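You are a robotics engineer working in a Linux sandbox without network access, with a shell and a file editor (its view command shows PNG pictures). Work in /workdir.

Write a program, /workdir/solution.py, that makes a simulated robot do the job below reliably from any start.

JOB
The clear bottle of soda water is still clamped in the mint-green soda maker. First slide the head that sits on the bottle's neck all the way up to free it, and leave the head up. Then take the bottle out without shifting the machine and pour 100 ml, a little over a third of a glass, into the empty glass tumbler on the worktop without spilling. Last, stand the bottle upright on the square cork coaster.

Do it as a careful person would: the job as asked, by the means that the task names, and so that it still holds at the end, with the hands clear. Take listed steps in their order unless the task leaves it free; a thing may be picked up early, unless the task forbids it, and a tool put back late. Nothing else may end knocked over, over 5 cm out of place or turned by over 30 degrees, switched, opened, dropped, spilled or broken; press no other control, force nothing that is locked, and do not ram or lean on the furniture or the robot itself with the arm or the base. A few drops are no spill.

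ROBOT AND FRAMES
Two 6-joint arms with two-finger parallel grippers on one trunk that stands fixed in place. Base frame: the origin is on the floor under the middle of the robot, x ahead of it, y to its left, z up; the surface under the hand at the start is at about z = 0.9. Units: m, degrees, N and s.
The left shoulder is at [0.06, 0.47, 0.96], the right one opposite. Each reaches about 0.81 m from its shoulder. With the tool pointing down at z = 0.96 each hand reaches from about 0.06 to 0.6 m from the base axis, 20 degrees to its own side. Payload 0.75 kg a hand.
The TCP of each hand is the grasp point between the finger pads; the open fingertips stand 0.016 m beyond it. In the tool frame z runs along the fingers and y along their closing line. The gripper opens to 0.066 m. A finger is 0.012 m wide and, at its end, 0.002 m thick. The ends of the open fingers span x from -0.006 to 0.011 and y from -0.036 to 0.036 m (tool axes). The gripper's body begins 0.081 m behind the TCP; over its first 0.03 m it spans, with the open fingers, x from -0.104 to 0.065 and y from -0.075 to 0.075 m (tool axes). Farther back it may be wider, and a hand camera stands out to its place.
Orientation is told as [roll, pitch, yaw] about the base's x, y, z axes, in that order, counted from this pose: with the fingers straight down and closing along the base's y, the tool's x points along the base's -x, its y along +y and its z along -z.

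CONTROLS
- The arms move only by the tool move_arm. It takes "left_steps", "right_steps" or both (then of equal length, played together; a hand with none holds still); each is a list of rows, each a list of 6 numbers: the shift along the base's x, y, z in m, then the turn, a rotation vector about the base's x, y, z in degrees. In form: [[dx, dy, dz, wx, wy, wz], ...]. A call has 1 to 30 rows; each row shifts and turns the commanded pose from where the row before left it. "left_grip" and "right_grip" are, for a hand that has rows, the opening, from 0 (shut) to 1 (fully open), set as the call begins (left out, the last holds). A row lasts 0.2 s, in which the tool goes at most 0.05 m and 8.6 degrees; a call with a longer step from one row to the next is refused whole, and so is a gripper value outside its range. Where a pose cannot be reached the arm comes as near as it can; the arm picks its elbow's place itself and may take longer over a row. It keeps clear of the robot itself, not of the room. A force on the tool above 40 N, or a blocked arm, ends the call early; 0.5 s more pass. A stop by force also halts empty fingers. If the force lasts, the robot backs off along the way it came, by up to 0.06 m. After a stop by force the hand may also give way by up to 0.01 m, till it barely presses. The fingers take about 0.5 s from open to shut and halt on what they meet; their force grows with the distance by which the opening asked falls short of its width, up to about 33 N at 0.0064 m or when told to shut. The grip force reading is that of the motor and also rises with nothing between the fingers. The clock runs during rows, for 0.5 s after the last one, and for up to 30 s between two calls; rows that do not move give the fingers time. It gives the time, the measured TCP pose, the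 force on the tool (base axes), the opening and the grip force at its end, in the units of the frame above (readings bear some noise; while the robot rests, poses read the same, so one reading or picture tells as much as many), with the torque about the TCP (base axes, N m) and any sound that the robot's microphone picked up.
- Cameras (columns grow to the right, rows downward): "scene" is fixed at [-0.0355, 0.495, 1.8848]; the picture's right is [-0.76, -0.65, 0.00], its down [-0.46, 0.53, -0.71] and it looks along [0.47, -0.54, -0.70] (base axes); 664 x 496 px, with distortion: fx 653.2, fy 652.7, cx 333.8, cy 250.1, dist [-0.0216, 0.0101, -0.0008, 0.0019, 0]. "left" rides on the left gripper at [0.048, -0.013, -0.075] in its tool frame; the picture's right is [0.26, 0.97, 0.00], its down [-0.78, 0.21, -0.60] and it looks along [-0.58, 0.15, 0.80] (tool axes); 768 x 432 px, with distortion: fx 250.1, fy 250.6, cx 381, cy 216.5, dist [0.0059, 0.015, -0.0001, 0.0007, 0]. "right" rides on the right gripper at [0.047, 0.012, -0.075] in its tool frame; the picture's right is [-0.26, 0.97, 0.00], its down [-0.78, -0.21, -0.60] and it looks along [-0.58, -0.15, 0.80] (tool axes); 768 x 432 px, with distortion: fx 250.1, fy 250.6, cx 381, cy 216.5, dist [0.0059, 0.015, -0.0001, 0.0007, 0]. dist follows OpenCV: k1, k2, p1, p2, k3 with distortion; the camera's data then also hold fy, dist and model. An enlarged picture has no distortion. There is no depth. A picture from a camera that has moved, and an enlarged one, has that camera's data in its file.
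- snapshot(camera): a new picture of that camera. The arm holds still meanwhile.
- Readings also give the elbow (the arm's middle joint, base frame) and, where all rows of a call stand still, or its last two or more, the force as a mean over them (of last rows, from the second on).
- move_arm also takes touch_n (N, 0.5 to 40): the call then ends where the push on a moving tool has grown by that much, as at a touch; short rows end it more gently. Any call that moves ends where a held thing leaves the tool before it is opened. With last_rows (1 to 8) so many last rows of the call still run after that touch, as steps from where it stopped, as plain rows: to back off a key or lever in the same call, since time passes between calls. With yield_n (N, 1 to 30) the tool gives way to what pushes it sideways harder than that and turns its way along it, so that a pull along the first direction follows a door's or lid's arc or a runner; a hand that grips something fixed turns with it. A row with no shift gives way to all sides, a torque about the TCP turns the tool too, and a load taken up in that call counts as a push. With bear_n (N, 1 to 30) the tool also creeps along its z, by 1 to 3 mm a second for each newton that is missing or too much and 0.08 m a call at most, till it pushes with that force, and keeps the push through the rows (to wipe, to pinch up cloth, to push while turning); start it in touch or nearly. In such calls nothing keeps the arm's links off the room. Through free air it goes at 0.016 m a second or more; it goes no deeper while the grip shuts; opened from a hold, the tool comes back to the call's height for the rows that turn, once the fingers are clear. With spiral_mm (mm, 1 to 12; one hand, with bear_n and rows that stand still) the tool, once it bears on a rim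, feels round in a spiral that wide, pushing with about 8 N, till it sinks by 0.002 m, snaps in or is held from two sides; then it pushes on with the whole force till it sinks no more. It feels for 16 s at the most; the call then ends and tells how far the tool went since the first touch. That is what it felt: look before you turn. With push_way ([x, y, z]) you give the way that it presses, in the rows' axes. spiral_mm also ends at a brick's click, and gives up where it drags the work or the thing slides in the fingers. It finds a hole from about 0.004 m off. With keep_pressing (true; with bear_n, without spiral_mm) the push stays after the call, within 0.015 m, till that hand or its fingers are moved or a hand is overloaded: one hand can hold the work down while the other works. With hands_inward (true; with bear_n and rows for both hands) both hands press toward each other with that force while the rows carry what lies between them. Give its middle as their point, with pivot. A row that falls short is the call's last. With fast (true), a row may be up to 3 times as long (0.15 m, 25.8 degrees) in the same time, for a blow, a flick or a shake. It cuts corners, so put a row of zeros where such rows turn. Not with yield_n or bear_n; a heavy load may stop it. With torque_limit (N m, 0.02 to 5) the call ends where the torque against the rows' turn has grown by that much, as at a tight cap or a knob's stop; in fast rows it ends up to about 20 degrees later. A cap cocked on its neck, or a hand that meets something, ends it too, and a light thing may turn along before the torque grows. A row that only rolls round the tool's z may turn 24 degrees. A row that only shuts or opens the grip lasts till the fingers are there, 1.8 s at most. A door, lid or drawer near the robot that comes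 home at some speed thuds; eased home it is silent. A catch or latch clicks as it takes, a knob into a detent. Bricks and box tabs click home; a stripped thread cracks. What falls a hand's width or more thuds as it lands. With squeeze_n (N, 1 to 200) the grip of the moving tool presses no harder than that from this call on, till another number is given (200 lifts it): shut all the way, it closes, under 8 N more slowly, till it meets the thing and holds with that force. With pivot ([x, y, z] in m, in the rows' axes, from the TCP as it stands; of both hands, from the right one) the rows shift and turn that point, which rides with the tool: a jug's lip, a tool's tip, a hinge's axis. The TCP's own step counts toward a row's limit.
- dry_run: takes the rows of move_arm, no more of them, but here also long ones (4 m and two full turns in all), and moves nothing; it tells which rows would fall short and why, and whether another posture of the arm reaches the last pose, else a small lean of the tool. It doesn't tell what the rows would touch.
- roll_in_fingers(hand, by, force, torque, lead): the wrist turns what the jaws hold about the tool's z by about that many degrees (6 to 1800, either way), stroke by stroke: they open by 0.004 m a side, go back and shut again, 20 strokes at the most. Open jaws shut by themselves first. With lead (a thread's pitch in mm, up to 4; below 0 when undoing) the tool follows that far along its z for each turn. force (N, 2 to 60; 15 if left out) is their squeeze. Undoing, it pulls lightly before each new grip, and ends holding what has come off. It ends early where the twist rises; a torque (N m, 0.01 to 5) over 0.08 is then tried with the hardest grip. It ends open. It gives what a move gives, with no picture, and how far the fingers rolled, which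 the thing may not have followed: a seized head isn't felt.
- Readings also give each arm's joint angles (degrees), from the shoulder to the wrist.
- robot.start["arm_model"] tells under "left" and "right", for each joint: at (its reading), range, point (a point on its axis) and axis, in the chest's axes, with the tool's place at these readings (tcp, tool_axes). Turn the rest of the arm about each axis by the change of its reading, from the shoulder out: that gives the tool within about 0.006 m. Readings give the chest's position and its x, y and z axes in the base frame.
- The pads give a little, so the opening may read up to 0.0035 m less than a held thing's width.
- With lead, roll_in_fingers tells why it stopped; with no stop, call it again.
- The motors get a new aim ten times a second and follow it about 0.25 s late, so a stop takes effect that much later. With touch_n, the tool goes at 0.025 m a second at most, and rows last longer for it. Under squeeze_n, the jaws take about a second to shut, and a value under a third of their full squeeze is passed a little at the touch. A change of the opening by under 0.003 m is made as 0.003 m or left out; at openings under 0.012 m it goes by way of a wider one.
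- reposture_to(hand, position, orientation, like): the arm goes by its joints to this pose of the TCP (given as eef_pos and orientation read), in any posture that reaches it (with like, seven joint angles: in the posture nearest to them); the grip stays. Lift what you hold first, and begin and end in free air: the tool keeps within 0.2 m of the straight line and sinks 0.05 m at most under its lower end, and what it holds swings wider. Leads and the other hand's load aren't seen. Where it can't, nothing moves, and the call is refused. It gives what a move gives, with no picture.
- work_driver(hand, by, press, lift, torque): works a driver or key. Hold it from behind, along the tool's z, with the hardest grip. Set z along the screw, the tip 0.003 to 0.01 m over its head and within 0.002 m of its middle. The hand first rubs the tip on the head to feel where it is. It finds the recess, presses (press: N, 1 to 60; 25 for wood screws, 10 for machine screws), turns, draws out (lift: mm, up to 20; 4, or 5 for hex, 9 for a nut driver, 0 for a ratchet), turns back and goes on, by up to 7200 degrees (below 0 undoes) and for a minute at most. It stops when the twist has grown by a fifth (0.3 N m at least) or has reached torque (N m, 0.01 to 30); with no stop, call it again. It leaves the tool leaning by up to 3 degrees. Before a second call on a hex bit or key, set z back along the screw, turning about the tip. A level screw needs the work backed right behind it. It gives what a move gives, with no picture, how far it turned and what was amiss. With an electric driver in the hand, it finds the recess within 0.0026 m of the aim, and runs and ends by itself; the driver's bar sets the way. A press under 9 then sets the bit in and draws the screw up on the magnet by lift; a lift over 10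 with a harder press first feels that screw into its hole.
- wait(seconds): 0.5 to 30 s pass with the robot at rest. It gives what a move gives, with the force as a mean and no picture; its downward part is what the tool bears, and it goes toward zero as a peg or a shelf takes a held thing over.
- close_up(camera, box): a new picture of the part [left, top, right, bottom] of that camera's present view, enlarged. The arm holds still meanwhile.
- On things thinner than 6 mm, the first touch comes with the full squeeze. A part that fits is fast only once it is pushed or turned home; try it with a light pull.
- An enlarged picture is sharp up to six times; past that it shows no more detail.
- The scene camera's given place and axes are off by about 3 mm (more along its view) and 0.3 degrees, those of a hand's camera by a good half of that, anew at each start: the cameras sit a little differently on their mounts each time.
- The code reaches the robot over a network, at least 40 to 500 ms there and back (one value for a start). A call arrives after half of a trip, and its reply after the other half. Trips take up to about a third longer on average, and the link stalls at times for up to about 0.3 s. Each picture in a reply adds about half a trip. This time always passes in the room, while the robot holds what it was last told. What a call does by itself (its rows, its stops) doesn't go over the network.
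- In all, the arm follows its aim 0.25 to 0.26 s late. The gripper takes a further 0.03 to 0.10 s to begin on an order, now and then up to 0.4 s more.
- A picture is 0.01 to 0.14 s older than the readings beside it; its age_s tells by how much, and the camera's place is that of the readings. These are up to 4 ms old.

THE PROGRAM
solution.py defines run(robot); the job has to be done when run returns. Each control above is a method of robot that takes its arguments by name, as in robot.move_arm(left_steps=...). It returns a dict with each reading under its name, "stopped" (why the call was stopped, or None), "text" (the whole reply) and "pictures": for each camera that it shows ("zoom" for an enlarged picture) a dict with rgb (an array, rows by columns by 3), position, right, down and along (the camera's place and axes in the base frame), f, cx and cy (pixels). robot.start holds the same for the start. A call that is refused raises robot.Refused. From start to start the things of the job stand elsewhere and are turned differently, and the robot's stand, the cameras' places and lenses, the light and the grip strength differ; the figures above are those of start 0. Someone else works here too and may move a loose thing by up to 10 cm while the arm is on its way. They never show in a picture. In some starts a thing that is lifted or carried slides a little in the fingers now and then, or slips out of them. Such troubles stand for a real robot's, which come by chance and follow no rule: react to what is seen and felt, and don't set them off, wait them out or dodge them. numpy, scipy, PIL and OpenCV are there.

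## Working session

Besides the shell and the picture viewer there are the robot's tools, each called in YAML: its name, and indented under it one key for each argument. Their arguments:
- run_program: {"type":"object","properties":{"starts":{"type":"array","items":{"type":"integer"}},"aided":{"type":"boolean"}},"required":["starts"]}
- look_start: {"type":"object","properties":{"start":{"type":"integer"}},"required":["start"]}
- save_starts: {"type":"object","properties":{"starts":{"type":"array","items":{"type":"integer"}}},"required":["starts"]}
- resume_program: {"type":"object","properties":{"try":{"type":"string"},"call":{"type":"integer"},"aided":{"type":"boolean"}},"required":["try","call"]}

Start 0 reads:
time_s: 0.0
left_eef_pos: [0.3001, 0.4703, 1.1576]
left_orientation: [-0.1, 0.5, -0.1]
left_contact_force: [0.6, -0.7, 0.3]
left_ft_torque: [0.03, 0.01, -0.02]
left_finger_gap: 0.066
left_gripper_force: 0.2
left_joint angles: [-0.1, -19.2, 0.0, 90.9, 0.1, 108.9, -0.2]
left_elbow: [0.0169, 0.4701, 1.2629]
right_eef_pos: [0.3003, -0.4699, 1.1581]
right_orientation: [0.1, 0.4, -0.2]
right_contact_force: [0.0, -0.3, 0.3]
right_ft_torque: [0.02, 0.01, 0.03]
right_finger_gap: 0.066
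right_gripper_force: 0.0
right_joint angles: [-0.1, -19.3, 0.0, 90.8, 0.1, 108.9, 0.1]
right_elbow: [0.0171, -0.4701, 1.263]
chest position: [0.0001, 0.0001, 0.9599]
chest axes: [[1.0, 0.0, 0.0], [0.0, 1.0, 0.0], [0.0, 0.0, 1.0]]
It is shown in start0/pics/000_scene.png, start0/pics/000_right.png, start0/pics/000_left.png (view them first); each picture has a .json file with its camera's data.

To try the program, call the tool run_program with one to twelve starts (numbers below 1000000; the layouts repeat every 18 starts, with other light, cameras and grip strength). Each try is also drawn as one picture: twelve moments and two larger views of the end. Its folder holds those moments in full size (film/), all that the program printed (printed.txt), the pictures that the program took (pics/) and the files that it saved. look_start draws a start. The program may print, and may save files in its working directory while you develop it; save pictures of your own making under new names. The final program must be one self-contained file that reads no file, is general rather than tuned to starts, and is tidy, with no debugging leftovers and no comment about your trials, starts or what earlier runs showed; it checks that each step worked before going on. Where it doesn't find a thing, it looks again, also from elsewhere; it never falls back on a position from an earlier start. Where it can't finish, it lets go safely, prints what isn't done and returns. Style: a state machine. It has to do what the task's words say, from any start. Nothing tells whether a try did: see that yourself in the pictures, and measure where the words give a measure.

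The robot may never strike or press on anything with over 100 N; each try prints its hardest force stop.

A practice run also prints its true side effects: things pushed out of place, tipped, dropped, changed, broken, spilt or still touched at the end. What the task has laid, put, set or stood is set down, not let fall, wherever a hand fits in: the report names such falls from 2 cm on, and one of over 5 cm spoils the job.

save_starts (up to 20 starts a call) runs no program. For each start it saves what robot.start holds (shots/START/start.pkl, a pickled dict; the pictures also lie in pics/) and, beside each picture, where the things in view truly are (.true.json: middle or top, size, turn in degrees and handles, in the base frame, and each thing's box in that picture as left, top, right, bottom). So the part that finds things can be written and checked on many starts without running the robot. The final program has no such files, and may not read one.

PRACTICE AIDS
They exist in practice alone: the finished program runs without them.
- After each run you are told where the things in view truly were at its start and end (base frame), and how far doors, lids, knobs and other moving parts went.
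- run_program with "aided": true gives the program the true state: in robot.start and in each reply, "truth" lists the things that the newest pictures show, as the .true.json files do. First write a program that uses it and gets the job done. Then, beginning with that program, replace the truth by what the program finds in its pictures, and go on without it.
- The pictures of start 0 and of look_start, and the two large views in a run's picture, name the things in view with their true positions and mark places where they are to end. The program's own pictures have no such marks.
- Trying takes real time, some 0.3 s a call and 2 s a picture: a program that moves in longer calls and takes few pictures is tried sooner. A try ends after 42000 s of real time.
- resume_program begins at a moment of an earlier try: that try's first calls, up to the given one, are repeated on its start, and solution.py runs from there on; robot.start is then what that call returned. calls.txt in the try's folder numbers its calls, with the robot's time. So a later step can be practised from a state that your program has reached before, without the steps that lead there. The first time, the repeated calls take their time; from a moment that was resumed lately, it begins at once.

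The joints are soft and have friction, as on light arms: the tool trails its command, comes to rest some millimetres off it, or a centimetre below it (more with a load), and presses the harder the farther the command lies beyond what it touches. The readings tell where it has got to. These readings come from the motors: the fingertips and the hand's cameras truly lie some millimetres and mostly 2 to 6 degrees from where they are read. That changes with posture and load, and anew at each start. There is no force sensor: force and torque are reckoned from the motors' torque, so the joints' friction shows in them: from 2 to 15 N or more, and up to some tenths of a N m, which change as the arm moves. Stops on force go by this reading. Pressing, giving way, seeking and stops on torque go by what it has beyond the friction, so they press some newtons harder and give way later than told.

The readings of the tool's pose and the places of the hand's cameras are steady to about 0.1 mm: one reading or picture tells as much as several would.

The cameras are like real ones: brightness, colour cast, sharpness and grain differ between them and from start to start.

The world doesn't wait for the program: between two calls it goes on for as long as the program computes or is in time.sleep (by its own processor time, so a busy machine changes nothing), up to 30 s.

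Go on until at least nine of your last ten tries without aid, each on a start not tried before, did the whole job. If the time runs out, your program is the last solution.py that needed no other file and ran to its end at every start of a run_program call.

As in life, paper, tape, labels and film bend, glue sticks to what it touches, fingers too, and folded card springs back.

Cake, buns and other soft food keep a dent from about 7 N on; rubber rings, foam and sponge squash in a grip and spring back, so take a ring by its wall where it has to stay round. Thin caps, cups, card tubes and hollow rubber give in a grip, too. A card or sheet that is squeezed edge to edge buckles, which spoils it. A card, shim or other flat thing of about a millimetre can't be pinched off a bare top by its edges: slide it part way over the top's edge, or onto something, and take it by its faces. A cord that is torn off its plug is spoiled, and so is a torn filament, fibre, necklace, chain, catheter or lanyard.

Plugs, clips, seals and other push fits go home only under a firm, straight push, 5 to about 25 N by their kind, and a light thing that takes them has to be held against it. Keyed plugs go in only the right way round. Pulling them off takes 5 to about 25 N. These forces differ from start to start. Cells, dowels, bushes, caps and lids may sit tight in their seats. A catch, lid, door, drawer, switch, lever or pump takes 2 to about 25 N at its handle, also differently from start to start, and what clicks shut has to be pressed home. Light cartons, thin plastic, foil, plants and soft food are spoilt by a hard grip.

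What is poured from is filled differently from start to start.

```bash
cd /workdir; ls -laR . | head -50; cat start0/pics/*.json; nproc; free -g; python3 -c "import cv2, scipy, numpy; print(cv2.__version__, scipy.__version__, numpy.__version__)"; pip list 2>/dev/null
```

```text
.:
total 16
drwxr-xr-x  4 agent agent 4096 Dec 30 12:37 .
drwxr-xr-x 22 root  root  4096 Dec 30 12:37 ..
drwxr-xr-x  2 agent agent 4096 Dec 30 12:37 pics
drwxr-xr-x  3 agent agent 4096 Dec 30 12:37 start0

./pics:
total 8
drwxr-xr-x 2 agent agent 4096 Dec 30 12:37 .
drwxr-xr-x 4 agent agent 4096 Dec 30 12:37 ..

./start0:
total 12
drwxr-xr-x 3 agent agent 4096 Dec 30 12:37 .
drwxr-xr-x 4 agent agent 4096 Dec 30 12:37 ..
drwxr-xr-x 2 agent agent 4096 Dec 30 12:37 pics

./start0/pics:
total 1460
drwxr-xr-x 2 agent agent   4096 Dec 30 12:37 .
drwxr-xr-x 3 agent agent   4096 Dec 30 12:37 ..
-rw-r--r-- 1 agent agent    275 Jan  1  1970 000_left.json
-rw-r--r-- 1 agent agent 514974 Jan  1  1970 000_left.png
-rw-r--r-- 1 agent agent    275 Jan  1  1970 000_right.json
-rw-r--r-- 1 agent agent 457795 Jan  1  1970 000_right.png
-rw-r--r-- 1 agent agent    275 Jan  1  1970 000_scene.json
-rw-r--r-- 1 agent agent 499607 Jan  1  1970 000_scene.png
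{"position": [0.2529, 0.4572, 1.2337], "right": [-0.2536, 0.9673, 0.0019], "down": [0.7814, 0.2038, 0.5898], "along": [0.5701, 0.1511, -0.8076], "f": 250.1, "cx": 381.0, "cy": 216.5, "fy": 250.6, "dist": [0.0059, 0.015, -0.0001, 0.0007, 0], "model": "radial", "age_s": 0.051}{"position": [0.2536, -0.4575, 1.2351], "right": [0.2606, 0.9654, 0.0001], "down": [0.7794, -0.2105, 0.59], "along": [0.5698, -0.1537, -0.8074], "f": 250.1, "cx": 381.0, "cy": 216.5, "fy": 250.6, "dist": [0.0059, 0.015, -0.0001, 0.0007, 0], "model": "radial", "age_s": 0.046}{"position": [-0.0355, 0.495, 1.8848], "right": [-0.756, -0.6546, 0.0], "down": [-0.4607, 0.5321, -0.7103], "along": [0.465, -0.537, -0.7039], "f": 653.2, "cx": 333.8, "cy": 250.1, "fy": 652.7, "dist": [-0.0216, 0.0101, -0.0008, 0.0019, 0], "model": "radial", "age_s": 0.037}2
               total        used        free      shared  buff/cache   available
Mem:               3           0           3           0           0           3
Swap:              0           0           0
4.12.0 1.16.1 2.3.5
```

View /workdir/start0/pics/000_scene.png

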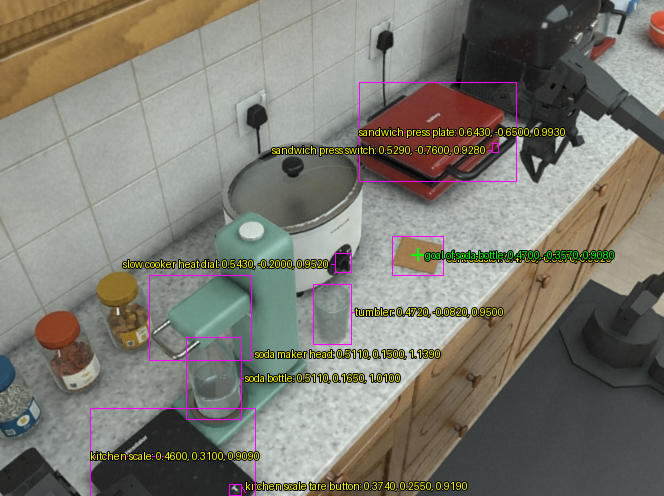

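View /workdir/start0/pics/000_right.png

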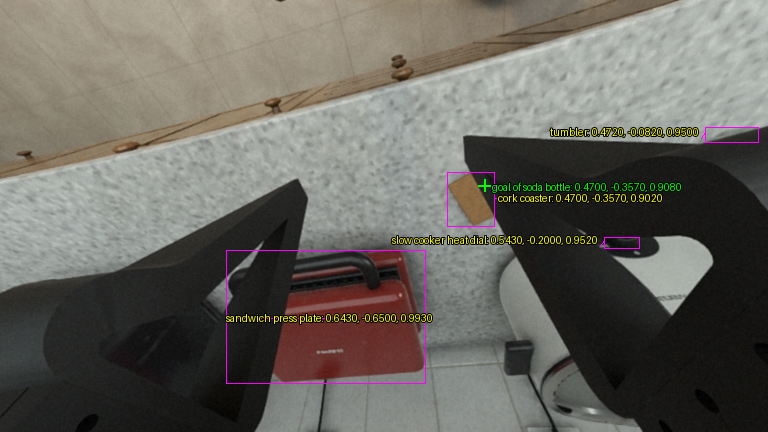

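View /workdir/start0/pics/000_left.png

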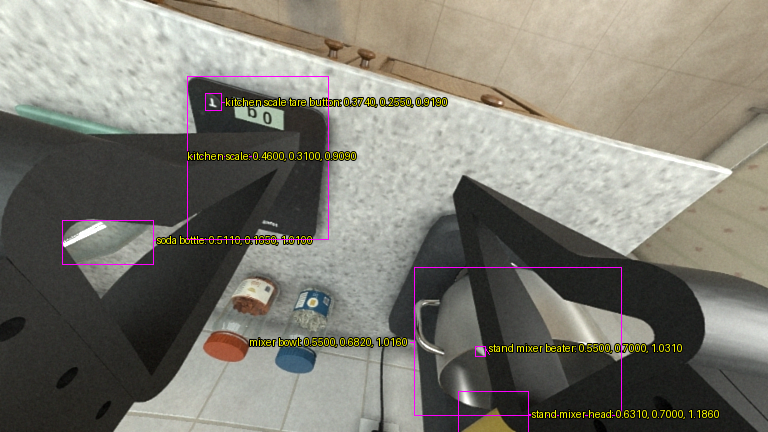

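save_starts:
  starts: [0,1,2,3,4,5,6,7,8,9,10,11,12,13,14,15,16,17]

```text
shots/0: start.pkl, pics/000_scene.true.json, pics/000_right.true.json, pics/000_left.true.json
shots/1: start.pkl, pics/000_scene.true.json, pics/000_right.true.json, pics/000_left.true.json
shots/2: start.pkl, pics/000_scene.true.json, pics/000_right.true.json, pics/000_left.true.json
shots/3: start.pkl, pics/000_scene.true.json, pics/000_right.true.json, pics/000_left.true.json
shots/4: start.pkl, pics/000_scene.true.json, pics/000_right.true.json, pics/000_left.true.json
shots/5: start.pkl, pics/000_scene.true.json, pics/000_right.true.json, pics/000_left.true.json
shots/6: start.pkl, pics/000_scene.true.json, pics/000_right.true.json, pics/000_left.true.json
shots/7: start.pkl, pics/000_scene.true.json, pics/000_right.true.json, pics/000_left.true.json
shots/8: start.pkl, pics/000_scene.true.json, pics/000_right.true.json, pics/000_left.true.json
shots/9: start.pkl, pics/000_scene.true.json, pics/000_right.true.json, pics/000_left.true.json
shots/10: start.pkl, pics/000_scene.true.json, pics/000_right.true.json, pics/000_left.true.json
shots/11: start.pkl, pics/000_scene.true.json, pics/000_right.true.json, pics/000_left.true.json
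shots/12: start.pkl, pics/000_scene.true.json, pics/000_right.true.json, pics/000_left.true.json
shots/13: start.pkl, pics/000_scene.true.json, pics/000_right.true.json, pics/000_left.true.json
shots/14: start.pkl, pics/000_scene.true.json, pics/000_right.true.json, pics/000_left.true.json
shots/15: start.pkl, pics/000_scene.true.json, pics/000_right.true.json, pics/000_left.true.json
shots/16: start.pkl, pics/000_scene.true.json, pics/000_right.true.json, pics/000_left.true.json
shots/17: start.pkl, pics/000_scene.true.json, pics/000_right.true.json, pics/000_left.true.json
```

```bash
cd /workdir; ls shots/0 shots/0/pics; cat shots/0/pics/000_scene.true.json; echo; python3 -c "
import pickle
s=pickle.load(open('shots/0/start.pkl','rb'))
for k,v in s.items():
    if k=='pictures':
        for c,p in v.items(): print(c,{a:(b if a!='rgb' else b.shape) for a,b in p.items()})
    else: print(k,':',v)
"
```

```text
shots/0:
pics
start.pkl

shots/0/pics:
000_left.json
000_left.png
000_left.true.json
000_right.json
000_right.png
000_right.true.json
000_scene.json
000_scene.png
000_scene.true.json
{"time_s": 0.0, "things": [{"name": "soda maker head", "centre": [0.511, 0.15, 1.139], "handles": [[0.511, 0.235, 1.14]], "moves": "slides", "axis": [0.0, 0.0, -1.0], "now": 0.055, "shut_open": [0.0, 0.055], "box": [149, 275, 251, 360]}, {"name": "soda bottle", "centre": [0.511, 0.165, 1.01], "size": [0.076, 0.073, 0.189], "yaw": 90.0, "tilt": 0, "foot_top_z": [0.916, 1.105], "box": [186, 337, 241, 419]}, {"name": "tumbler", "centre": [0.472, -0.082, 0.95], "size": [0.068, 0.068, 0.1], "yaw": -30.0, "tilt": 0, "foot_top_z": [0.9, 1.0], "box": [313, 284, 351, 344]}, {"name": "cork coaster", "centre": [0.47, -0.357, 0.902], "size": [0.09, 0.09, 0.005], "yaw": 23.0, "tilt": 0, "foot_top_z":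 [0.9, 0.905], "box": [392, 236, 443, 275]}, {"name": "kitchen scale tare button", "centre": [0.374, 0.255, 0.919], "handles": [[0.374, 0.255, 0.921]], "moves": "slides", "axis": [0.0, 0.0, -1.0], "now": -0.0, "shut_open": [0.0, 0.002], "box": [229, 484, 241, 495]}, {"name": "kitchen scale", "centre": [0.46, 0.31, 0.909], "size": [0.17, 0.22, 0.018], "yaw": -90.0, "tilt": 0, "foot_top_z": [0.9, 0.918], "box": [90, 408, 255, 503]}, {"name": "stand mixer beater", "centre": [0.55, 0.7, 1.031], "moves": "turns", "axis": [0.0, 0.0, 1.0], "pivot": [0.55, 0.7, 1.088], "now": 0.0, "shut_open": [0.0, 180.0]}, {"name": "mixer bowl", "centre": [0.55, 0.682, 1.016], "size": [0.237, 0.2, 0.15], "yaw": -90.0, "tilt": 0, "foot_top_z": [0.94, 1.091], "handles": [[0.55, 0.57, 1.04]]}, {"name": "stand mixer head", "centre": [0.631, 0.7, 1.186], "handles": [[0.454, 0.7, 1.188]], "moves": "turns", "axis": [0.0, 1.0, 0.0], "pivot": [0.755, 0.7, 1.132], "now": -0.0, "shut_open": [0.0, 50.0]}, {"name": "slow cooker heat dial", "centre": [0.543, -0.2, 0.952], "handles": [[0.544, -0.2, 0.952]], "moves": "turns", "axis": [-1.0, 0.0, 0.0], "pivot": [0.553, -0.2, 0.952], "now": 210.0, "shut_open": [210.0, 0.0], "box": [335, 253, 351, 272]}, {"name": "sandwich press plate", "centre": [0.643, -0.65, 0.993], "handles": [[0.483, -0.65, 0.985]], "moves": "turns", "axis": [0.0, 1.0, 0.0], "pivot": [0.784, -0.65, 0.971], "now": -0.0, "shut_open": [0.0, 100.0], "box": [359, 82, 516, 181]}, {"name": "sandwich press switch", "centre": [0.529, -0.76, 0.928], "handles": [[0.527, -0.76, 0.921]], "moves": "turns", "axis": [0.0, -1.0, 0.0], "pivot": [0.531, -0.76, 0.928], "now": -7.0, "shut_open": [-7.0, 7.0], "box": [492, 143, 498, 152]}]}
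stopped : None
text : time_s: 0.0
left_eef_pos: [0.3001, 0.4703, 1.1576]
left_orientation: [-0.1, 0.5, -0.1]
left_contact_force: [0.6, -0.7, 0.3]
left_ft_torque: [0.03, 0.01, -0.02]
left_finger_gap: 0.066
left_gripper_force: 0.2
left_joint angles: [-0.1, -19.2, 0.0, 90.9, 0.1, 108.9, -0.2]
left_elbow: [0.0169, 0.4701, 1.2629]
right_eef_pos: [0.3003, -0.4699, 1.1581]
right_orientation: [0.1, 0.4, -0.2]
right_contact_force: [0.0, -0.3, 0.3]
right_ft_torque: [0.02, 0.01, 0.03]
right_finger_gap: 0.066
right_gripper_force: 0.0
right_joint angles: [-0.1, -19.3, 0.0, 90.8, 0.1, 108.9, 0.1]
right_elbow: [0.0171, -0.4701, 1.263]
chest position: [0.0001, 0.0001, 0.9599]
chest axes: [[1.0, 0.0, 0.0], [0.0, 1.0, 0.0], [0.0, 0.0, 1.0]]
time_s : 0.0
left_eef_pos : [0.3001, 0.4703, 1.1576]
left_orientation : [-0.1, 0.5, -0.1]
left_contact_force : [0.6, -0.7, 0.3]
left_ft_torque : [0.03, 0.01, -0.02]
left_finger_gap : 0.066
left_gripper_force : 0.2
left_joint angles : [-0.1, -19.2, 0.0, 90.9, 0.1, 108.9, -0.2]
left_elbow : [0.0169, 0.4701, 1.2629]
right_eef_pos : [0.3003, -0.4699, 1.1581]
right_orientation : [0.1, 0.4, -0.2]
right_contact_force : [0.0, -0.3, 0.3]
right_ft_torque : [0.02, 0.01, 0.03]
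right_finger_gap : 0.066
right_gripper_force : 0.0
right_joint angles : [-0.1, -19.3, 0.0, 90.8, 0.1, 108.9, 0.1]
right_elbow : [0.0171, -0.4701, 1.263]
chest position : [0.0001, 0.0001, 0.9599]
chest axes : [[1.0, 0.0, 0.0], [0.0, 1.0, 0.0], [0.0, 0.0, 1.0]]
scene {'position': array([-0.0355,  0.495 ,  1.8848]), 'right': array([-0.756 , -0.6546,  0.    ]), 'down': array([-0.4607,  0.5321, -0.7103]), 'along': array([ 0.465 , -0.537 , -0.7039]), 'f': 653.2, 'cx': 333.8, 'cy': 250.1, 'fy': 652.7, 'dist': array([-0.0216,  0.0101, -0.0008,  0.0019,  0.    ]), 'model': 'radial', 'age_s': 0.037, 'rgb': (496, 664, 3)}
right {'position': array([ 0.2536, -0.4575,  1.2351]), 'right': array([2.606e-01, 9.654e-01, 1.000e-04]), 'down': array([ 0.7794, -0.2105,  0.59  ]), 'along': array([ 0.5698, -0.1537, -0.8074]), 'f': 250.1, 'cx': 381.0, 'cy': 216.5, 'fy': 250.6, 'dist': array([ 0.0059,  0.015 , -0.0001,  0.0007,  0.    ]), 'model': 'radial', 'age_s': 0.046, 'rgb': (432, 768, 3)}
left {'position': array([0.2529, 0.4572, 1.2337]), 'right': array([-0.2536,  0.9673,  0.0019]), 'down': array([0.7814, 0.2038, 0.5898]), 'along': array([ 0.5701,  0.1511, -0.8076]), 'f': 250.1, 'cx': 381.0, 'cy': 216.5, 'fy': 250.6, 'dist': array([ 0.0059,  0.015 , -0.0001,  0.0007,  0.    ]), 'model': 'radial', 'age_s': 0.051, 'rgb': (432, 768, 3)}
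arm_model : {'left': {'at': [-0.11, -19.24, 0.0, 90.89, 0.06, 108.88, -0.22], 'range': [[-175.0, 175.0], [-104.0, 70.0], [0.0, 0.0], [2.0, 178.0], [-175.0, 175.0], [-105.0, 126.0], [-175.0, 175.0]], 'point': [[0.06, 0.47, -0.048], [0.06, 0.47, 0.0], [0.06, 0.47, 0.0], [0.0173, 0.4699, 0.3029], [0.2072, 0.4703, 0.3658], [0.3021, 0.4705, 0.3973], [0.3011, 0.4704, 0.2926]], 'axis': [[0.0, 0.0, -1.0], [-0.002, 1.0, 0.0], [0.0, 0.0, 0.0], [-0.002, 1.0, 0.0], [-0.9491, -0.0019, -0.3149], [-0.0016, 1.0, -0.001], [0.0091, 0.001, 1.0]], 'slides': [False, False, False, False, False, False, False], 'tcp': [0.3003, 0.4703, 0.1976], 'tool_axes': [[-1.0, 0.0014, 0.0083], [0.0014, 1.0, -0.0011], [-0.0083, -0.001, -1.0]]}, 'right': {'at': [-0.06, -19.25, 0.0, 90.77, 0.1, 108.94, 0.14], 'range': [[-175.0, 175.0], [-104.0, 70.0], [0.0, 0.0], [2.0, 178.0], [-175.0, 175.0], [-105.0, 126.0], [-175.0, 175.0]], 'point': [[0.06, -0.47, -0.0481], [0.06, -0.47, 0.0], [0.06, -0.47, 0.0], [0.0173, -0.47, 0.3029], [0.207, -0.4702, 0.3663], [0.3018, -0.4703, 0.3979], [0.301, -0.4701, 0.2932]], 'axis': [[0.0, 0.0, 1.0], [0.0011, 1.0, 0.0], [0.0, 0.0, 0.0], [0.0011, 1.0, 0.0], [0.9484, -0.001, 0.317], [0.0005, 1.0, 0.0017], [-0.008, 0.0017, -1.0]], 'slides': [False, False, False, False, False, False, False], 'tcp': [0.3003, -0.4699, 0.1982], 'tool_axes': [[-1.0, 0.0037, 0.0072], [0.0037, 1.0, 0.0017], [-0.0072, 0.0017, -1.0]]}}
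```

```bash
cd /workdir; cat > tab.py <<'E'
import json,pickle,sys,numpy as np
for i in range(18):
    s=pickle.load(open(f'shots/{i}/start.pkl','rb'))
    T={}
    for c in ['scene','left','right']:
        for t in json.load(open(f'shots/{i}/pics/000_{c}.true.json'))['things']: T.setdefault(t['name'],t)
    print('==',i,'cam',s['pictures']['scene']['position'],s['pictures']['scene']['along'],s['pictures']['scene']['rgb'].shape, 'L',s['left_eef_pos'],'R',s['right_eef_pos'],s['chest position'])
    for n,t in T.items():
        if n in('soda maker head','soda bottle','tumbler','cork coaster','kitchen scale'):
            print('   ',n,{k:v for k,v in t.items() if k not in('name','moves','tilt')})
    print('    other',[(n,t['centre']) for n,t in T.items() if n not in('soda maker head','soda bottle','tumbler','cork coaster','kitchen scale')])
E
python3 tab.py
python3 -c "
from PIL import Image
for k in range(3):
    W=Image.new('RGB',(664*3,496*2))
    for j in range(6):
        W.paste(Image.open(f'shots/{k*6+j}/pics/000_scene.png'),(664*(j%3),496*(j//3)))
    W.save(f'pics/mont{k}.png')
"
```

```text
== 0 cam [-0.0355  0.495   1.8848] [ 0.465  -0.537  -0.7039] (496, 664, 3) L [0.3001, 0.4703, 1.1576] R [0.3003, -0.4699, 1.1581] [0.0001, 0.0001, 0.9599]
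    soda maker head {'centre': [0.511, 0.15, 1.139], 'handles': [[0.511, 0.235, 1.14]], 'axis': [0.0, 0.0, -1.0], 'now': 0.055, 'shut_open': [0.0, 0.055], 'box': [149, 275, 251, 360]}
    soda bottle {'centre': [0.511, 0.165, 1.01], 'size': [0.076, 0.073, 0.189], 'yaw': 90.0, 'foot_top_z': [0.916, 1.105], 'box': [186, 337, 241, 419]}
    tumbler {'centre': [0.472, -0.082, 0.95], 'size': [0.068, 0.068, 0.1], 'yaw': -30.0, 'foot_top_z': [0.9, 1.0], 'box': [313, 284, 351, 344]}
    cork coaster {'centre': [0.47, -0.357, 0.902], 'size': [0.09, 0.09, 0.005], 'yaw': 23.0, 'foot_top_z': [0.9, 0.905], 'box': [392, 236, 443, 275]}
    kitchen scale {'centre': [0.46, 0.31, 0.909], 'size': [0.17, 0.22, 0.018], 'yaw': -90.0, 'foot_top_z': [0.9, 0.918], 'box': [90, 408, 255, 503]}
    other [('kitchen scale tare button', [0.374, 0.255, 0.919]), ('stand mixer beater', [0.55, 0.7, 1.031]), ('mixer bowl', [0.55, 0.682, 1.016]), ('stand mixer head', [0.631, 0.7, 1.186]), ('slow cooker heat dial', [0.543, -0.2, 0.952]), ('sandwich press plate', [0.643, -0.65, 0.993]), ('sandwich press switch', [0.529, -0.76, 0.928])]
== 1 cam [0.2262 0.691  1.7734] [ 0.1771 -0.7103 -0.6813] (496, 664, 3) L [0.3003, 0.4702, 1.1577] R [0.3007, -0.4704, 1.1579] [-0.0, 0.0, 0.9601]
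    soda maker head {'centre': [0.511, 0.25, 1.139], 'handles': [[0.511, 0.335, 1.14]], 'axis': [0.0, 0.0, -1.0], 'now': 0.055, 'shut_open': [0.0, 0.055], 'box': [138, 310, 236, 422]}
    soda bottle {'centre': [0.511, 0.265, 1.01], 'size': [0.076, 0.073, 0.189], 'yaw': 90.0, 'foot_top_z': [0.916, 1.105], 'box': [172, 388, 239, 472]}
    tumbler {'centre': [0.343, 0.12, 0.95], 'size': [0.068, 0.068, 0.1], 'yaw': -27.0, 'foot_top_z': [0.9, 1.0], 'box': [327, 350, 374, 421]}
    cork coaster {'centre': [0.454, -0.231, 0.902], 'size': [0.09, 0.09, 0.005], 'yaw': -60.0, 'foot_top_z': [0.9, 0.905], 'box': [307, 229, 363, 267]}
    kitchen scale {'centre': [0.46, 0.41, 0.909], 'size': [0.17, 0.22, 0.018], 'yaw': -90.0, 'foot_top_z': [0.9, 0.918], 'box': [152, 492, 171, 503]}
    other [('kitchen scale tare button', [0.374, 0.355, 0.919]), ('sandwich press switch', [0.529, -0.66, 0.928]), ('sandwich press plate', [0.643, -0.55, 0.993]), ('soda gas button', [0.511, 0.15, 1.234]), ('soda maker', [0.511, 0.215, 1.065]), ('sandwich press', [0.666, -0.55, 0.934]), ('stand mixer beater', [0.55, 0.8, 1.031]), ('mixer bowl', [0.55, 0.782, 1.016])]
== 2 cam [0.2655 0.5627 1.9032] [ 0.1593 -0.5815 -0.7978] (496, 664, 3) L [0.3003, 0.4696, 1.1581] R [0.3002, -0.4698, 1.1583] [-0.0, 0.0002, 0.9598]
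    soda maker head {'centre': [0.511, 0.25, 1.139], 'handles': [[0.511, 0.335, 1.14]], 'axis': [0.0, 0.0, -1.0], 'now': 0.055, 'shut_open': [0.0, 0.055], 'box': [162, 330, 253, 447]}
    soda bottle {'centre': [0.511, 0.265, 1.01], 'size': [0.076, 0.073, 0.189], 'yaw': 90.0, 'foot_top_z': [0.916, 1.105], 'box': [193, 398, 255, 472]}
    tumbler {'centre': [0.428, 0.03, 0.95], 'size': [0.068, 0.068, 0.1], 'yaw': -2.0, 'foot_top_z': [0.9, 1.0], 'box': [303, 291, 344, 352]}
    cork coaster {'centre': [0.389, -0.271, 0.902], 'size': [0.09, 0.09, 0.005], 'yaw': 58.0, 'foot_top_z': [0.9, 0.905], 'box': [353, 191, 415, 240]}
    kitchen scale {'centre': [0.46, 0.41, 0.909], 'size': [0.17, 0.22, 0.018], 'yaw': -90.0, 'foot_top_z': [0.9, 0.918], 'box': [169, 479, 272, 503]}
    other [('kitchen scale tare button', [0.374, 0.355, 0.919]), ('sandwich press switch', [0.529, -0.66, 0.928]), ('sandwich press plate', [0.643, -0.55, 0.993]), ('soda gas button', [0.511, 0.15, 1.234]), ('soda maker', [0.511, 0.215, 1.065]), ('stand mixer beater', [0.55, 0.8, 1.031]), ('mixer bowl', [0.55, 0.782, 1.016]), ('sandwich press', [0.666, -0.55, 0.934])]
== 3 cam [0.0491 0.6682 2.2112] [ 0.3185 -0.4704 -0.823 ] (496, 664, 3) L [0.3004, 0.4697, 1.1579] R [0.3005, -0.4704, 1.1582] [0.0003, -0.0001, 0.9599]
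    soda maker head {'centre': [0.561, 0.25, 1.139], 'handles': [[0.561, 0.335, 1.14]], 'axis': [0.0, 0.0, -1.0], 'now': 0.055, 'shut_open': [0.0, 0.055], 'box': [193, 265, 266, 338]}
    soda bottle {'centre': [0.561, 0.265, 1.01], 'size': [0.076, 0.073, 0.189], 'yaw': 90.0, 'foot_top_z': [0.916, 1.105], 'box': [218, 313, 261, 368]}
    tumbler {'centre': [0.494, 0.017, 0.95], 'size': [0.068, 0.068, 0.1], 'yaw': -110.0, 'foot_top_z': [0.9, 1.0], 'box': [317, 257, 348, 301]}
    cork coaster {'centre': [0.467, -0.098, 0.902], 'size': [0.09, 0.09, 0.005], 'yaw': -108.0, 'foot_top_z': [0.9, 0.905], 'box': [344, 241, 395, 284]}
    kitchen scale {'centre': [0.51, 0.41, 0.909], 'size': [0.17, 0.22, 0.018], 'yaw': -90.0, 'foot_top_z': [0.9, 0.918], 'box': [155, 363, 266, 481]}
    other [('sandwich press switch', [0.579, -0.66, 0.928]), ('soda gas button', [0.561, 0.15, 1.234]), ('soda maker', [0.561, 0.215, 1.065]), ('sandwich press plate', [0.693, -0.55, 0.993])]
== 4 cam [0.0852 0.7022 1.7045] [ 0.3205 -0.6763 -0.6633] (496, 664, 3) L [0.3005, 0.4701, 1.1576] R [0.3004, -0.4699, 1.1585] [0.0002, 0.0, 0.9599]
    soda maker head {'centre': [0.511, 0.15, 1.139], 'handles': [[0.511, 0.235, 1.14]], 'axis': [0.0, 0.0, -1.0], 'now': 0.055, 'shut_open': [0.0, 0.055], 'box': [199, 200, 279, 269]}
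    soda bottle {'centre': [0.511, 0.165, 1.01], 'size': [0.076, 0.073, 0.189], 'yaw': 90.0, 'foot_top_z': [0.916, 1.105], 'box': [226, 255, 272, 307]}
    tumbler {'centre': [0.467, -0.088, 0.95], 'size': [0.068, 0.068, 0.1], 'yaw': -101.0, 'foot_top_z': [0.9, 1.0], 'box': [315, 211, 348, 262]}
    cork coaster {'centre': [0.447, -0.219, 0.902], 'size': [0.09, 0.09, 0.005], 'yaw': 129.0, 'foot_top_z': [0.9, 0.905], 'box': [340, 210, 387, 240]}
    kitchen scale {'centre': [0.46, 0.31, 0.909], 'size': [0.17, 0.22, 0.018], 'yaw': -90.0, 'foot_top_z': [0.9, 0.918], 'box': [156, 368, 304, 459]}
    other [('kitchen scale tare button', [0.374, 0.255, 0.919]), ('stand mixer beater', [0.55, 0.7, 1.031]), ('mixer bowl', [0.55, 0.682, 1.016]), ('stand mixer head', [0.631, 0.7, 1.186]), ('slow cooker heat dial', [0.543, -0.2, 0.952]), ('sandwich press plate', [0.643, -0.65, 0.993])]
== 5 cam [0.3604 0.6772 1.7964] [ 0.     -0.7331 -0.6801] (496, 664, 3) L [0.3001, 0.4701, 1.1578] R [0.3001, -0.4705, 1.1587] [0.0002, -0.0, 0.9602]
    soda maker head {'centre': [0.511, 0.15, 1.139], 'handles': [[0.511, 0.235, 1.14]], 'axis': [0.0, 0.0, -1.0], 'now': 0.055, 'shut_open': [0.0, 0.055], 'box': [175, 307, 245, 407]}
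    soda bottle {'centre': [0.511, 0.165, 1.01], 'size': [0.076, 0.073, 0.189], 'yaw': 90.0, 'foot_top_z': [0.916, 1.105], 'box': [193, 382, 255, 470]}
    tumbler {'centre': [0.38, 0.014, 0.95], 'size': [0.068, 0.068, 0.1], 'yaw': 108.0, 'foot_top_z': [0.9, 1.0], 'box': [297, 319, 340, 387]}
    cork coaster {'centre': [0.355, -0.21, 0.902], 'size': [0.09, 0.09, 0.005], 'yaw': 174.0, 'foot_top_z': [0.9, 0.905], 'box': [308, 260, 358, 297]}
    kitchen scale {'centre': [0.46, 0.31, 0.909], 'size': [0.17, 0.22, 0.018], 'yaw': -90.0, 'foot_top_z': [0.9, 0.918], 'box': [182, 486, 338, 503]}
    other [('kitchen scale tare button', [0.374, 0.255, 0.919]), ('stand mixer beater', [0.55, 0.7, 1.031]), ('mixer bowl', [0.55, 0.682, 1.016]), ('stand mixer head', [0.631, 0.7, 1.186]), ('slow cooker heat dial', [0.543, -0.2, 0.952]), ('sandwich press plate', [0.643, -0.65, 0.993]), ('sandwich press switch', [0.529, -0.76, 0.928])]
== 6 cam [0.2657 0.594  1.8777] [ 0.213  -0.6043 -0.7678] (496, 664, 3) L [0.3006, 0.4699, 1.1581] R [0.3005, -0.4703, 1.1583] [0.0, 0.0001, 0.96]
    soda maker head {'centre': [0.561, 0.25, 1.139], 'handles': [[0.561, 0.335, 1.14]], 'axis': [0.0, 0.0, -1.0], 'now': 0.055, 'shut_open': [0.0, 0.055], 'box': [151, 318, 248, 433]}
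    soda bottle {'centre': [0.561, 0.265, 1.01], 'size': [0.076, 0.073, 0.189], 'yaw': 90.0, 'foot_top_z': [0.916, 1.105], 'box': [185, 390, 248, 469]}
    tumbler {'centre': [0.431, 0.015, 0.95], 'size': [0.068, 0.068, 0.1], 'yaw': -2.0, 'foot_top_z': [0.9, 1.0], 'box': [335, 295, 377, 358]}
    cork coaster {'centre': [0.486, -0.134, 0.902], 'size': [0.09, 0.09, 0.005], 'yaw': 55.0, 'foot_top_z': [0.9, 0.905], 'box': [319, 246, 385, 298]}
    kitchen scale {'centre': [0.51, 0.41, 0.909], 'size': [0.17, 0.22, 0.018], 'yaw': -90.0, 'foot_top_z': [0.9, 0.918], 'box': [154, 474, 261, 503]}
    other [('sandwich press switch', [0.579, -0.66, 0.928]), ('soda gas button', [0.561, 0.15, 1.234]), ('soda maker', [0.561, 0.215, 1.065]), ('sandwich press plate', [0.693, -0.55, 0.993])]
== 7 cam [0.2197 0.5875 1.8737] [ 0.2795 -0.5819 -0.7637] (496, 664, 3) L [0.3002, 0.4702, 1.1579] R [0.3004, -0.4703, 1.1583] [0.0001, 0.0001, 0.9599]
    soda maker head {'centre': [0.561, 0.25, 1.139], 'handles': [[0.561, 0.335, 1.14]], 'axis': [0.0, 0.0, -1.0], 'now': 0.055, 'shut_open': [0.0, 0.055], 'box': [148, 302, 250, 413]}
    soda bottle {'centre': [0.561, 0.265, 1.01], 'size': [0.076, 0.073, 0.189], 'yaw': 90.0, 'foot_top_z': [0.916, 1.105], 'box': [184, 373, 246, 453]}
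    tumbler {'centre': [0.517, -0.046, 0.95], 'size': [0.068, 0.068, 0.1], 'yaw': -148.0, 'foot_top_z': [0.9, 1.0], 'box': [314, 252, 354, 313]}
    cork coaster {'centre': [0.476, -0.201, 0.902], 'size': [0.09, 0.09, 0.005], 'yaw': -36.0, 'foot_top_z': [0.9, 0.905], 'box': [356, 226, 419, 274]}
    kitchen scale {'centre': [0.51, 0.41, 0.909], 'size': [0.17, 0.22, 0.018], 'yaw': -90.0, 'foot_top_z': [0.9, 0.918], 'box': [132, 453, 276, 503]}
    other [('sandwich press switch', [0.579, -0.66, 0.928]), ('soda gas button', [0.561, 0.15, 1.234]), ('soda maker', [0.561, 0.215, 1.065]), ('sandwich press plate', [0.693, -0.55, 0.993])]
== 8 cam [0.073  0.5913 1.8147] [ 0.3239 -0.5286 -0.7847] (496, 664, 3) L [0.3005, 0.4703, 1.1584] R [0.3004, -0.47, 1.1582] [0.0001, 0.0001, 0.9599]
    soda maker head {'centre': [0.561, 0.15, 1.139], 'handles': [[0.561, 0.235, 1.14]], 'axis': [0.0, 0.0, -1.0], 'now': 0.055, 'shut_open': [0.0, 0.055], 'box': [182, 179, 263, 252]}
    soda bottle {'centre': [0.561, 0.165, 1.01], 'size': [0.076, 0.073, 0.189], 'yaw': 90.0, 'foot_top_z': [0.916, 1.105], 'box': [212, 234, 259, 305]}
    tumbler {'centre': [0.421, -0.05, 0.95], 'size': [0.068, 0.068, 0.1], 'yaw': 54.0, 'foot_top_z': [0.9, 1.0], 'box': [338, 211, 371, 263]}
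    cork coaster {'centre': [0.425, -0.249, 0.902], 'size': [0.09, 0.09, 0.005], 'yaw': 143.0, 'foot_top_z': [0.9, 0.905], 'box': [369, 179, 419, 214]}
    kitchen scale {'centre': [0.51, 0.31, 0.909], 'size': [0.17, 0.22, 0.018], 'yaw': -90.0, 'foot_top_z': [0.9, 0.918], 'box': [155, 302, 285, 376]}
    other [('kitchen scale tare button', [0.424, 0.255, 0.919]), ('stand mixer beater', [0.6, 0.7, 1.031]), ('mixer bowl', [0.6, 0.682, 1.016]), ('stand mixer head', [0.681, 0.7, 1.186]), ('slow cooker heat dial', [0.593, -0.2, 0.952])]
== 9 cam [0.4856 0.6211 1.8417] [-0.156  -0.6666 -0.7289] (496, 664, 3) L [0.3004, 0.4704, 1.1579] R [0.3002, -0.4702, 1.1581] [-0.0001, 0.0001, 0.96]
    soda maker head {'centre': [0.511, 0.15, 1.139], 'handles': [[0.511, 0.235, 1.14]], 'axis': [0.0, 0.0, -1.0], 'now': 0.055, 'shut_open': [0.0, 0.055], 'box': [196, 325, 266, 439]}
    soda bottle {'centre': [0.511, 0.165, 1.01], 'size': [0.076, 0.073, 0.189], 'yaw': 90.0, 'foot_top_z': [0.916, 1.105], 'box': [214, 407, 272, 485]}
    tumbler {'centre': [0.367, -0.123, 0.95], 'size': [0.068, 0.068, 0.1], 'yaw': -108.0, 'foot_top_z': [0.9, 1.0], 'box': [283, 253, 323, 314]}
    cork coaster {'centre': [0.401, -0.316, 0.902], 'size': [0.09, 0.09, 0.005], 'yaw': -19.0, 'foot_top_z': [0.9, 0.905], 'box': [244, 216, 295, 252]}
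    kitchen scale {'centre': [0.46, 0.31, 0.909], 'size': [0.17, 0.22, 0.018], 'yaw': -90.0, 'foot_top_z': [0.9, 0.918], 'box': [241, 478, 370, 503]}
    other [('kitchen scale tare button', [0.374, 0.255, 0.919]), ('stand mixer beater', [0.55, 0.7, 1.031]), ('mixer bowl', [0.55, 0.682, 1.016]), ('stand mixer head', [0.631, 0.7, 1.186]), ('sandwich press plate', [0.643, -0.65, 0.993]), ('sandwich press switch', [0.529, -0.76, 0.928])]
== 10 cam [0.3898 0.7861 2.1866] [ 0.0192 -0.6047 -0.7962] (496, 664, 3) L [0.3003, 0.4701, 1.1582] R [0.3004, -0.4697, 1.1588] [-0.0001, 0.0, 0.9599]
    soda maker head {'centre': [0.561, 0.25, 1.139], 'handles': [[0.561, 0.335, 1.14]], 'axis': [0.0, 0.0, -1.0], 'now': 0.055, 'shut_open': [0.0, 0.055], 'box': [222, 336, 270, 417]}
    soda bottle {'centre': [0.561, 0.265, 1.01], 'size': [0.076, 0.073, 0.189], 'yaw': 90.0, 'foot_top_z': [0.916, 1.105], 'box': [232, 388, 276, 443]}
    tumbler {'centre': [0.441, 0.06, 0.95], 'size': [0.068, 0.068, 0.1], 'yaw': -120.0, 'foot_top_z': [0.9, 1.0], 'box': [304, 306, 336, 354]}
    cork coaster {'centre': [0.484, -0.124, 0.902], 'size': [0.09, 0.09, 0.005], 'yaw': 131.0, 'foot_top_z': [0.9, 0.905], 'box': [281, 254, 332, 297]}
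    kitchen scale {'centre': [0.51, 0.41, 0.909], 'size': [0.17, 0.22, 0.018], 'yaw': -90.0, 'foot_top_z': [0.9, 0.918], 'box': [219, 455, 335, 503]}
    other [('kitchen scale tare button', [0.424, 0.355, 0.919]), ('sandwich press switch', [0.579, -0.66, 0.928]), ('soda gas button', [0.561, 0.15, 1.234]), ('soda maker', [0.561, 0.215, 1.065]), ('sandwich press plate', [0.693, -0.55, 0.993])]
== 11 cam [0.1626 0.6671 1.779 ] [ 0.3144 -0.6644 -0.6781] (496, 664, 3) L [0.3006, 0.4701, 1.1583] R [0.3006, -0.4703, 1.1582] [-0.0001, 0.0001, 0.96]
    soda maker head {'centre': [0.561, 0.25, 1.139], 'handles': [[0.561, 0.335, 1.14]], 'axis': [0.0, 0.0, -1.0], 'now': 0.055, 'shut_open': [0.0, 0.055], 'box': [131, 283, 237, 386]}
    soda bottle {'centre': [0.561, 0.265, 1.01], 'size': [0.076, 0.073, 0.189], 'yaw': 90.0, 'foot_top_z': [0.916, 1.105], 'box': [170, 356, 235, 450]}
    tumbler {'centre': [0.394, 0.063, 0.95], 'size': [0.068, 0.068, 0.1], 'yaw': -126.0, 'foot_top_z': [0.9, 1.0], 'box': [345, 319, 389, 388]}
    cork coaster {'centre': [0.467, -0.153, 0.902], 'size': [0.09, 0.09, 0.005], 'yaw': 156.0, 'foot_top_z': [0.9, 0.905], 'box': [342, 253, 409, 301]}
    kitchen scale {'centre': [0.51, 0.41, 0.909], 'size': [0.17, 0.22, 0.018], 'yaw': -90.0, 'foot_top_z': [0.9, 0.918], 'box': [112, 451, 210, 503]}
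    other [('sandwich press switch', [0.579, -0.66, 0.928]), ('soda gas button', [0.561, 0.15, 1.234]), ('soda maker', [0.561, 0.215, 1.065]), ('sandwich press plate', [0.693, -0.55, 0.993])]
== 12 cam [0.2947 0.6615 1.8792] [ 0.1006 -0.6972 -0.7098] (496, 664, 3) L [0.3005, 0.47, 1.1579] R [0.3004, -0.4701, 1.1581] [-0.0001, -0.0001, 0.9599]
    soda maker head {'centre': [0.511, 0.15, 1.139], 'handles': [[0.511, 0.235, 1.14]], 'axis': [0.0, 0.0, -1.0], 'now': 0.055, 'shut_open': [0.0, 0.055], 'box': [191, 312, 266, 410]}
    soda bottle {'centre': [0.511, 0.165, 1.01], 'size': [0.076, 0.073, 0.189], 'yaw': 90.0, 'foot_top_z': [0.916, 1.105], 'box': [213, 382, 269, 461]}
    tumbler {'centre': [0.463, -0.104, 0.95], 'size': [0.068, 0.068, 0.1], 'yaw': 136.0, 'foot_top_z': [0.9, 1.0], 'box': [286, 272, 322, 332]}
    cork coaster {'centre': [0.399, -0.374, 0.902], 'size': [0.09, 0.09, 0.005], 'yaw': 73.0, 'foot_top_z': [0.9, 0.905], 'box': [327, 209, 381, 247]}
    kitchen scale {'centre': [0.46, 0.31, 0.909], 'size': [0.17, 0.22, 0.018], 'yaw': -90.0, 'foot_top_z': [0.9, 0.918], 'box': [190, 472, 338, 503]}
    other [('kitchen scale tare button', [0.374, 0.255, 0.919]), ('stand mixer beater', [0.55, 0.7, 1.031]), ('mixer bowl', [0.55, 0.682, 1.016]), ('stand mixer head', [0.631, 0.7, 1.186]), ('sandwich press plate', [0.643, -0.65, 0.993]), ('sandwich press switch', [0.529, -0.76, 0.928])]
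== 13 cam [0.4749 0.971  2.0527] [-0.0891 -0.7409 -0.6656] (496, 664, 3) L [0.3004, 0.47, 1.1579] R [0.3008, -0.4704, 1.158] [-0.0001, 0.0001, 0.9601]
    soda maker head {'centre': [0.511, 0.15, 1.139], 'handles': [[0.511, 0.235, 1.14]], 'axis': [0.0, 0.0, -1.0], 'now': 0.055, 'shut_open': [0.0, 0.055], 'box': [242, 300, 283, 368]}
    soda bottle {'centre': [0.511, 0.165, 1.01], 'size': [0.076, 0.073, 0.189], 'yaw': 90.0, 'foot_top_z': [0.916, 1.105], 'box': [247, 353, 288, 418]}
    tumbler {'centre': [0.419, -0.113, 0.95], 'size': [0.068, 0.068, 0.1], 'yaw': 48.0, 'foot_top_z': [0.9, 1.0], 'box': [288, 270, 318, 318]}
    cork coaster {'centre': [0.427, -0.368, 0.902], 'size': [0.09, 0.09, 0.005], 'yaw': 101.0, 'foot_top_z': [0.9, 0.905], 'box': [274, 227, 313, 254]}
    kitchen scale {'centre': [0.46, 0.31, 0.909], 'size': [0.17, 0.22, 0.018], 'yaw': -90.0, 'foot_top_z': [0.9, 0.918], 'box': [242, 424, 362, 503]}
    other [('kitchen scale tare button', [0.374, 0.255, 0.919]), ('stand mixer beater', [0.55, 0.7, 1.031]), ('mixer bowl', [0.55, 0.682, 1.016]), ('stand mixer head', [0.631, 0.7, 1.186]), ('sandwich press plate', [0.643, -0.65, 0.993])]
== 14 cam [-0.2179  0.3731  1.7691] [ 0.6709 -0.3673 -0.6442] (496, 664, 3) L [0.3008, 0.4703, 1.1581] R [0.3003, -0.4697, 1.1586] [0.0, -0.0001, 0.9602]
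    soda maker head {'centre': [0.561, 0.2, 1.139], 'handles': [[0.561, 0.285, 1.14]], 'axis': [0.0, 0.0, -1.0], 'now': 0.055, 'shut_open': [0.0, 0.055], 'box': [163, 214, 250, 265]}
    soda bottle {'centre': [0.561, 0.215, 1.01], 'size': [0.076, 0.073, 0.189], 'yaw': 90.0, 'foot_top_z': [0.916, 1.105], 'box': [196, 257, 241, 336]}
    tumbler {'centre': [0.412, 0.068, 0.95], 'size': [0.068, 0.068, 0.1], 'yaw': 95.0, 'foot_top_z': [0.9, 1.0], 'box': [300, 305, 335, 361]}
    cork coaster {'centre': [0.451, -0.21, 0.902], 'size': [0.09, 0.09, 0.005], 'yaw': 139.0, 'foot_top_z': [0.9, 0.905], 'box': [398, 277, 442, 311]}
    kitchen scale {'centre': [0.51, 0.36, 0.909], 'size': [0.17, 0.22, 0.018], 'yaw': -90.0, 'foot_top_z': [0.9, 0.918], 'box': [117, 317, 219, 428]}
    other [('kitchen scale tare button', [0.424, 0.305, 0.919]), ('stand mixer beater', [0.6, 0.75, 1.031]), ('sandwich press switch', [0.579, -0.71, 0.928]), ('mixer bowl', [0.6, 0.732, 1.016]), ('sandwich press plate', [0.693, -0.6, 0.993])]
== 15 cam [0.4233 0.8134 1.6155] [-0.0281 -0.8681 -0.4956] (496, 664, 3) L [0.3, 0.4699, 1.158] R [0.3004, -0.4703, 1.1584] [-0.0001, 0.0002, 0.96]
    soda maker head {'centre': [0.561, 0.15, 1.139], 'handles': [[0.561, 0.235, 1.14]], 'axis': [0.0, 0.0, -1.0], 'now': 0.055, 'shut_open': [0.0, 0.055], 'box': [165, 285, 239, 371]}
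    soda bottle {'centre': [0.561, 0.165, 1.01], 'size': [0.076, 0.073, 0.189], 'yaw': 90.0, 'foot_top_z': [0.916, 1.105], 'box': [183, 356, 248, 479]}
    tumbler {'centre': [0.401, -0.006, 0.95], 'size': [0.068, 0.068, 0.1], 'yaw': 135.0, 'foot_top_z': [0.9, 1.0], 'box': [310, 321, 354, 395]}
    cork coaster {'centre': [0.407, -0.194, 0.902], 'size': [0.09, 0.09, 0.005], 'yaw': 84.0, 'foot_top_z': [0.9, 0.905], 'box': [300, 301, 352, 332]}
    kitchen scale {'centre': [0.51, 0.31, 0.909], 'size': [0.17, 0.22, 0.018], 'yaw': -90.0, 'foot_top_z': [0.9, 0.918], 'box': [170, 491, 339, 503]}
    other [('kitchen scale tare button', [0.424, 0.255, 0.919]), ('stand mixer beater', [0.6, 0.7, 1.031]), ('mixer bowl', [0.6, 0.682, 1.016]), ('stand mixer head', [0.681, 0.7, 1.186]), ('slow cooker heat dial', [0.593, -0.2, 0.952])]
== 16 cam [0.4894 0.8069 1.6262] [-0.0915 -0.8533 -0.5134] (496, 664, 3) L [0.3003, 0.4705, 1.1582] R [0.3003, -0.47, 1.1583] [0.0, 0.0001, 0.9601]
    soda maker head {'centre': [0.561, 0.15, 1.139], 'handles': [[0.561, 0.235, 1.14]], 'axis': [0.0, 0.0, -1.0], 'now': 0.055, 'shut_open': [0.0, 0.055], 'box': [186, 285, 250, 374]}
    soda bottle {'centre': [0.561, 0.165, 1.01], 'size': [0.076, 0.073, 0.189], 'yaw': 90.0, 'foot_top_z': [0.916, 1.105], 'box': [197, 357, 262, 477]}
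    tumbler {'centre': [0.443, 0.007, 0.95], 'size': [0.068, 0.068, 0.1], 'yaw': -106.0, 'foot_top_z': [0.9, 1.0], 'box': [287, 320, 331, 393]}
    cork coaster {'centre': [0.513, -0.292, 0.902], 'size': [0.09, 0.09, 0.005], 'yaw': -167.0, 'foot_top_z': [0.9, 0.905], 'box': [260, 266, 291, 297]}
    kitchen scale {'centre': [0.51, 0.31, 0.909], 'size': [0.17, 0.22, 0.018], 'yaw': -90.0, 'foot_top_z': [0.9, 0.918], 'box': [190, 482, 359, 503]}
    other [('kitchen scale tare button', [0.424, 0.255, 0.919]), ('stand mixer beater', [0.6, 0.7, 1.031]), ('mixer bowl', [0.6, 0.682, 1.016]), ('stand mixer head', [0.681, 0.7, 1.186])]
== 17 cam [-0.1207  0.3977  1.8751] [ 0.5285 -0.4552 -0.7166] (496, 664, 3) L [0.3003, 0.4706, 1.1585] R [0.3007, -0.4702, 1.1586] [-0.0, -0.0, 0.9598]
    soda maker head {'centre': [0.511, 0.15, 1.139], 'handles': [[0.511, 0.235, 1.14]], 'axis': [0.0, 0.0, -1.0], 'now': 0.055, 'shut_open': [0.0, 0.055], 'box': [132, 250, 233, 325]}
    soda bottle {'centre': [0.511, 0.165, 1.01], 'size': [0.076, 0.073, 0.189], 'yaw': 90.0, 'foot_top_z': [0.916, 1.105], 'box': [171, 307, 225, 386]}
    tumbler {'centre': [0.444, -0.067, 0.95], 'size': [0.068, 0.068, 0.1], 'yaw': -105.0, 'foot_top_z': [0.9, 1.0], 'box': [308, 283, 344, 341]}
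    cork coaster {'centre': [0.385, -0.319, 0.902], 'size': [0.09, 0.09, 0.005], 'yaw': -139.0, 'foot_top_z': [0.9, 0.905], 'box': [416, 264, 461, 301]}
    kitchen scale {'centre': [0.46, 0.31, 0.909], 'size': [0.17, 0.22, 0.018], 'yaw': -90.0, 'foot_top_z': [0.9, 0.918], 'box': [75, 371, 223, 503]}
    other [('kitchen scale tare button', [0.374, 0.255, 0.919]), ('stand mixer beater', [0.55, 0.7, 1.031]), ('mixer bowl', [0.55, 0.682, 1.016]), ('stand mixer head', [0.631, 0.7, 1.186]), ('slow cooker heat dial', [0.543, -0.2, 0.952]), ('sandwich press plate', [0.643, -0.65, 0.993])]
```

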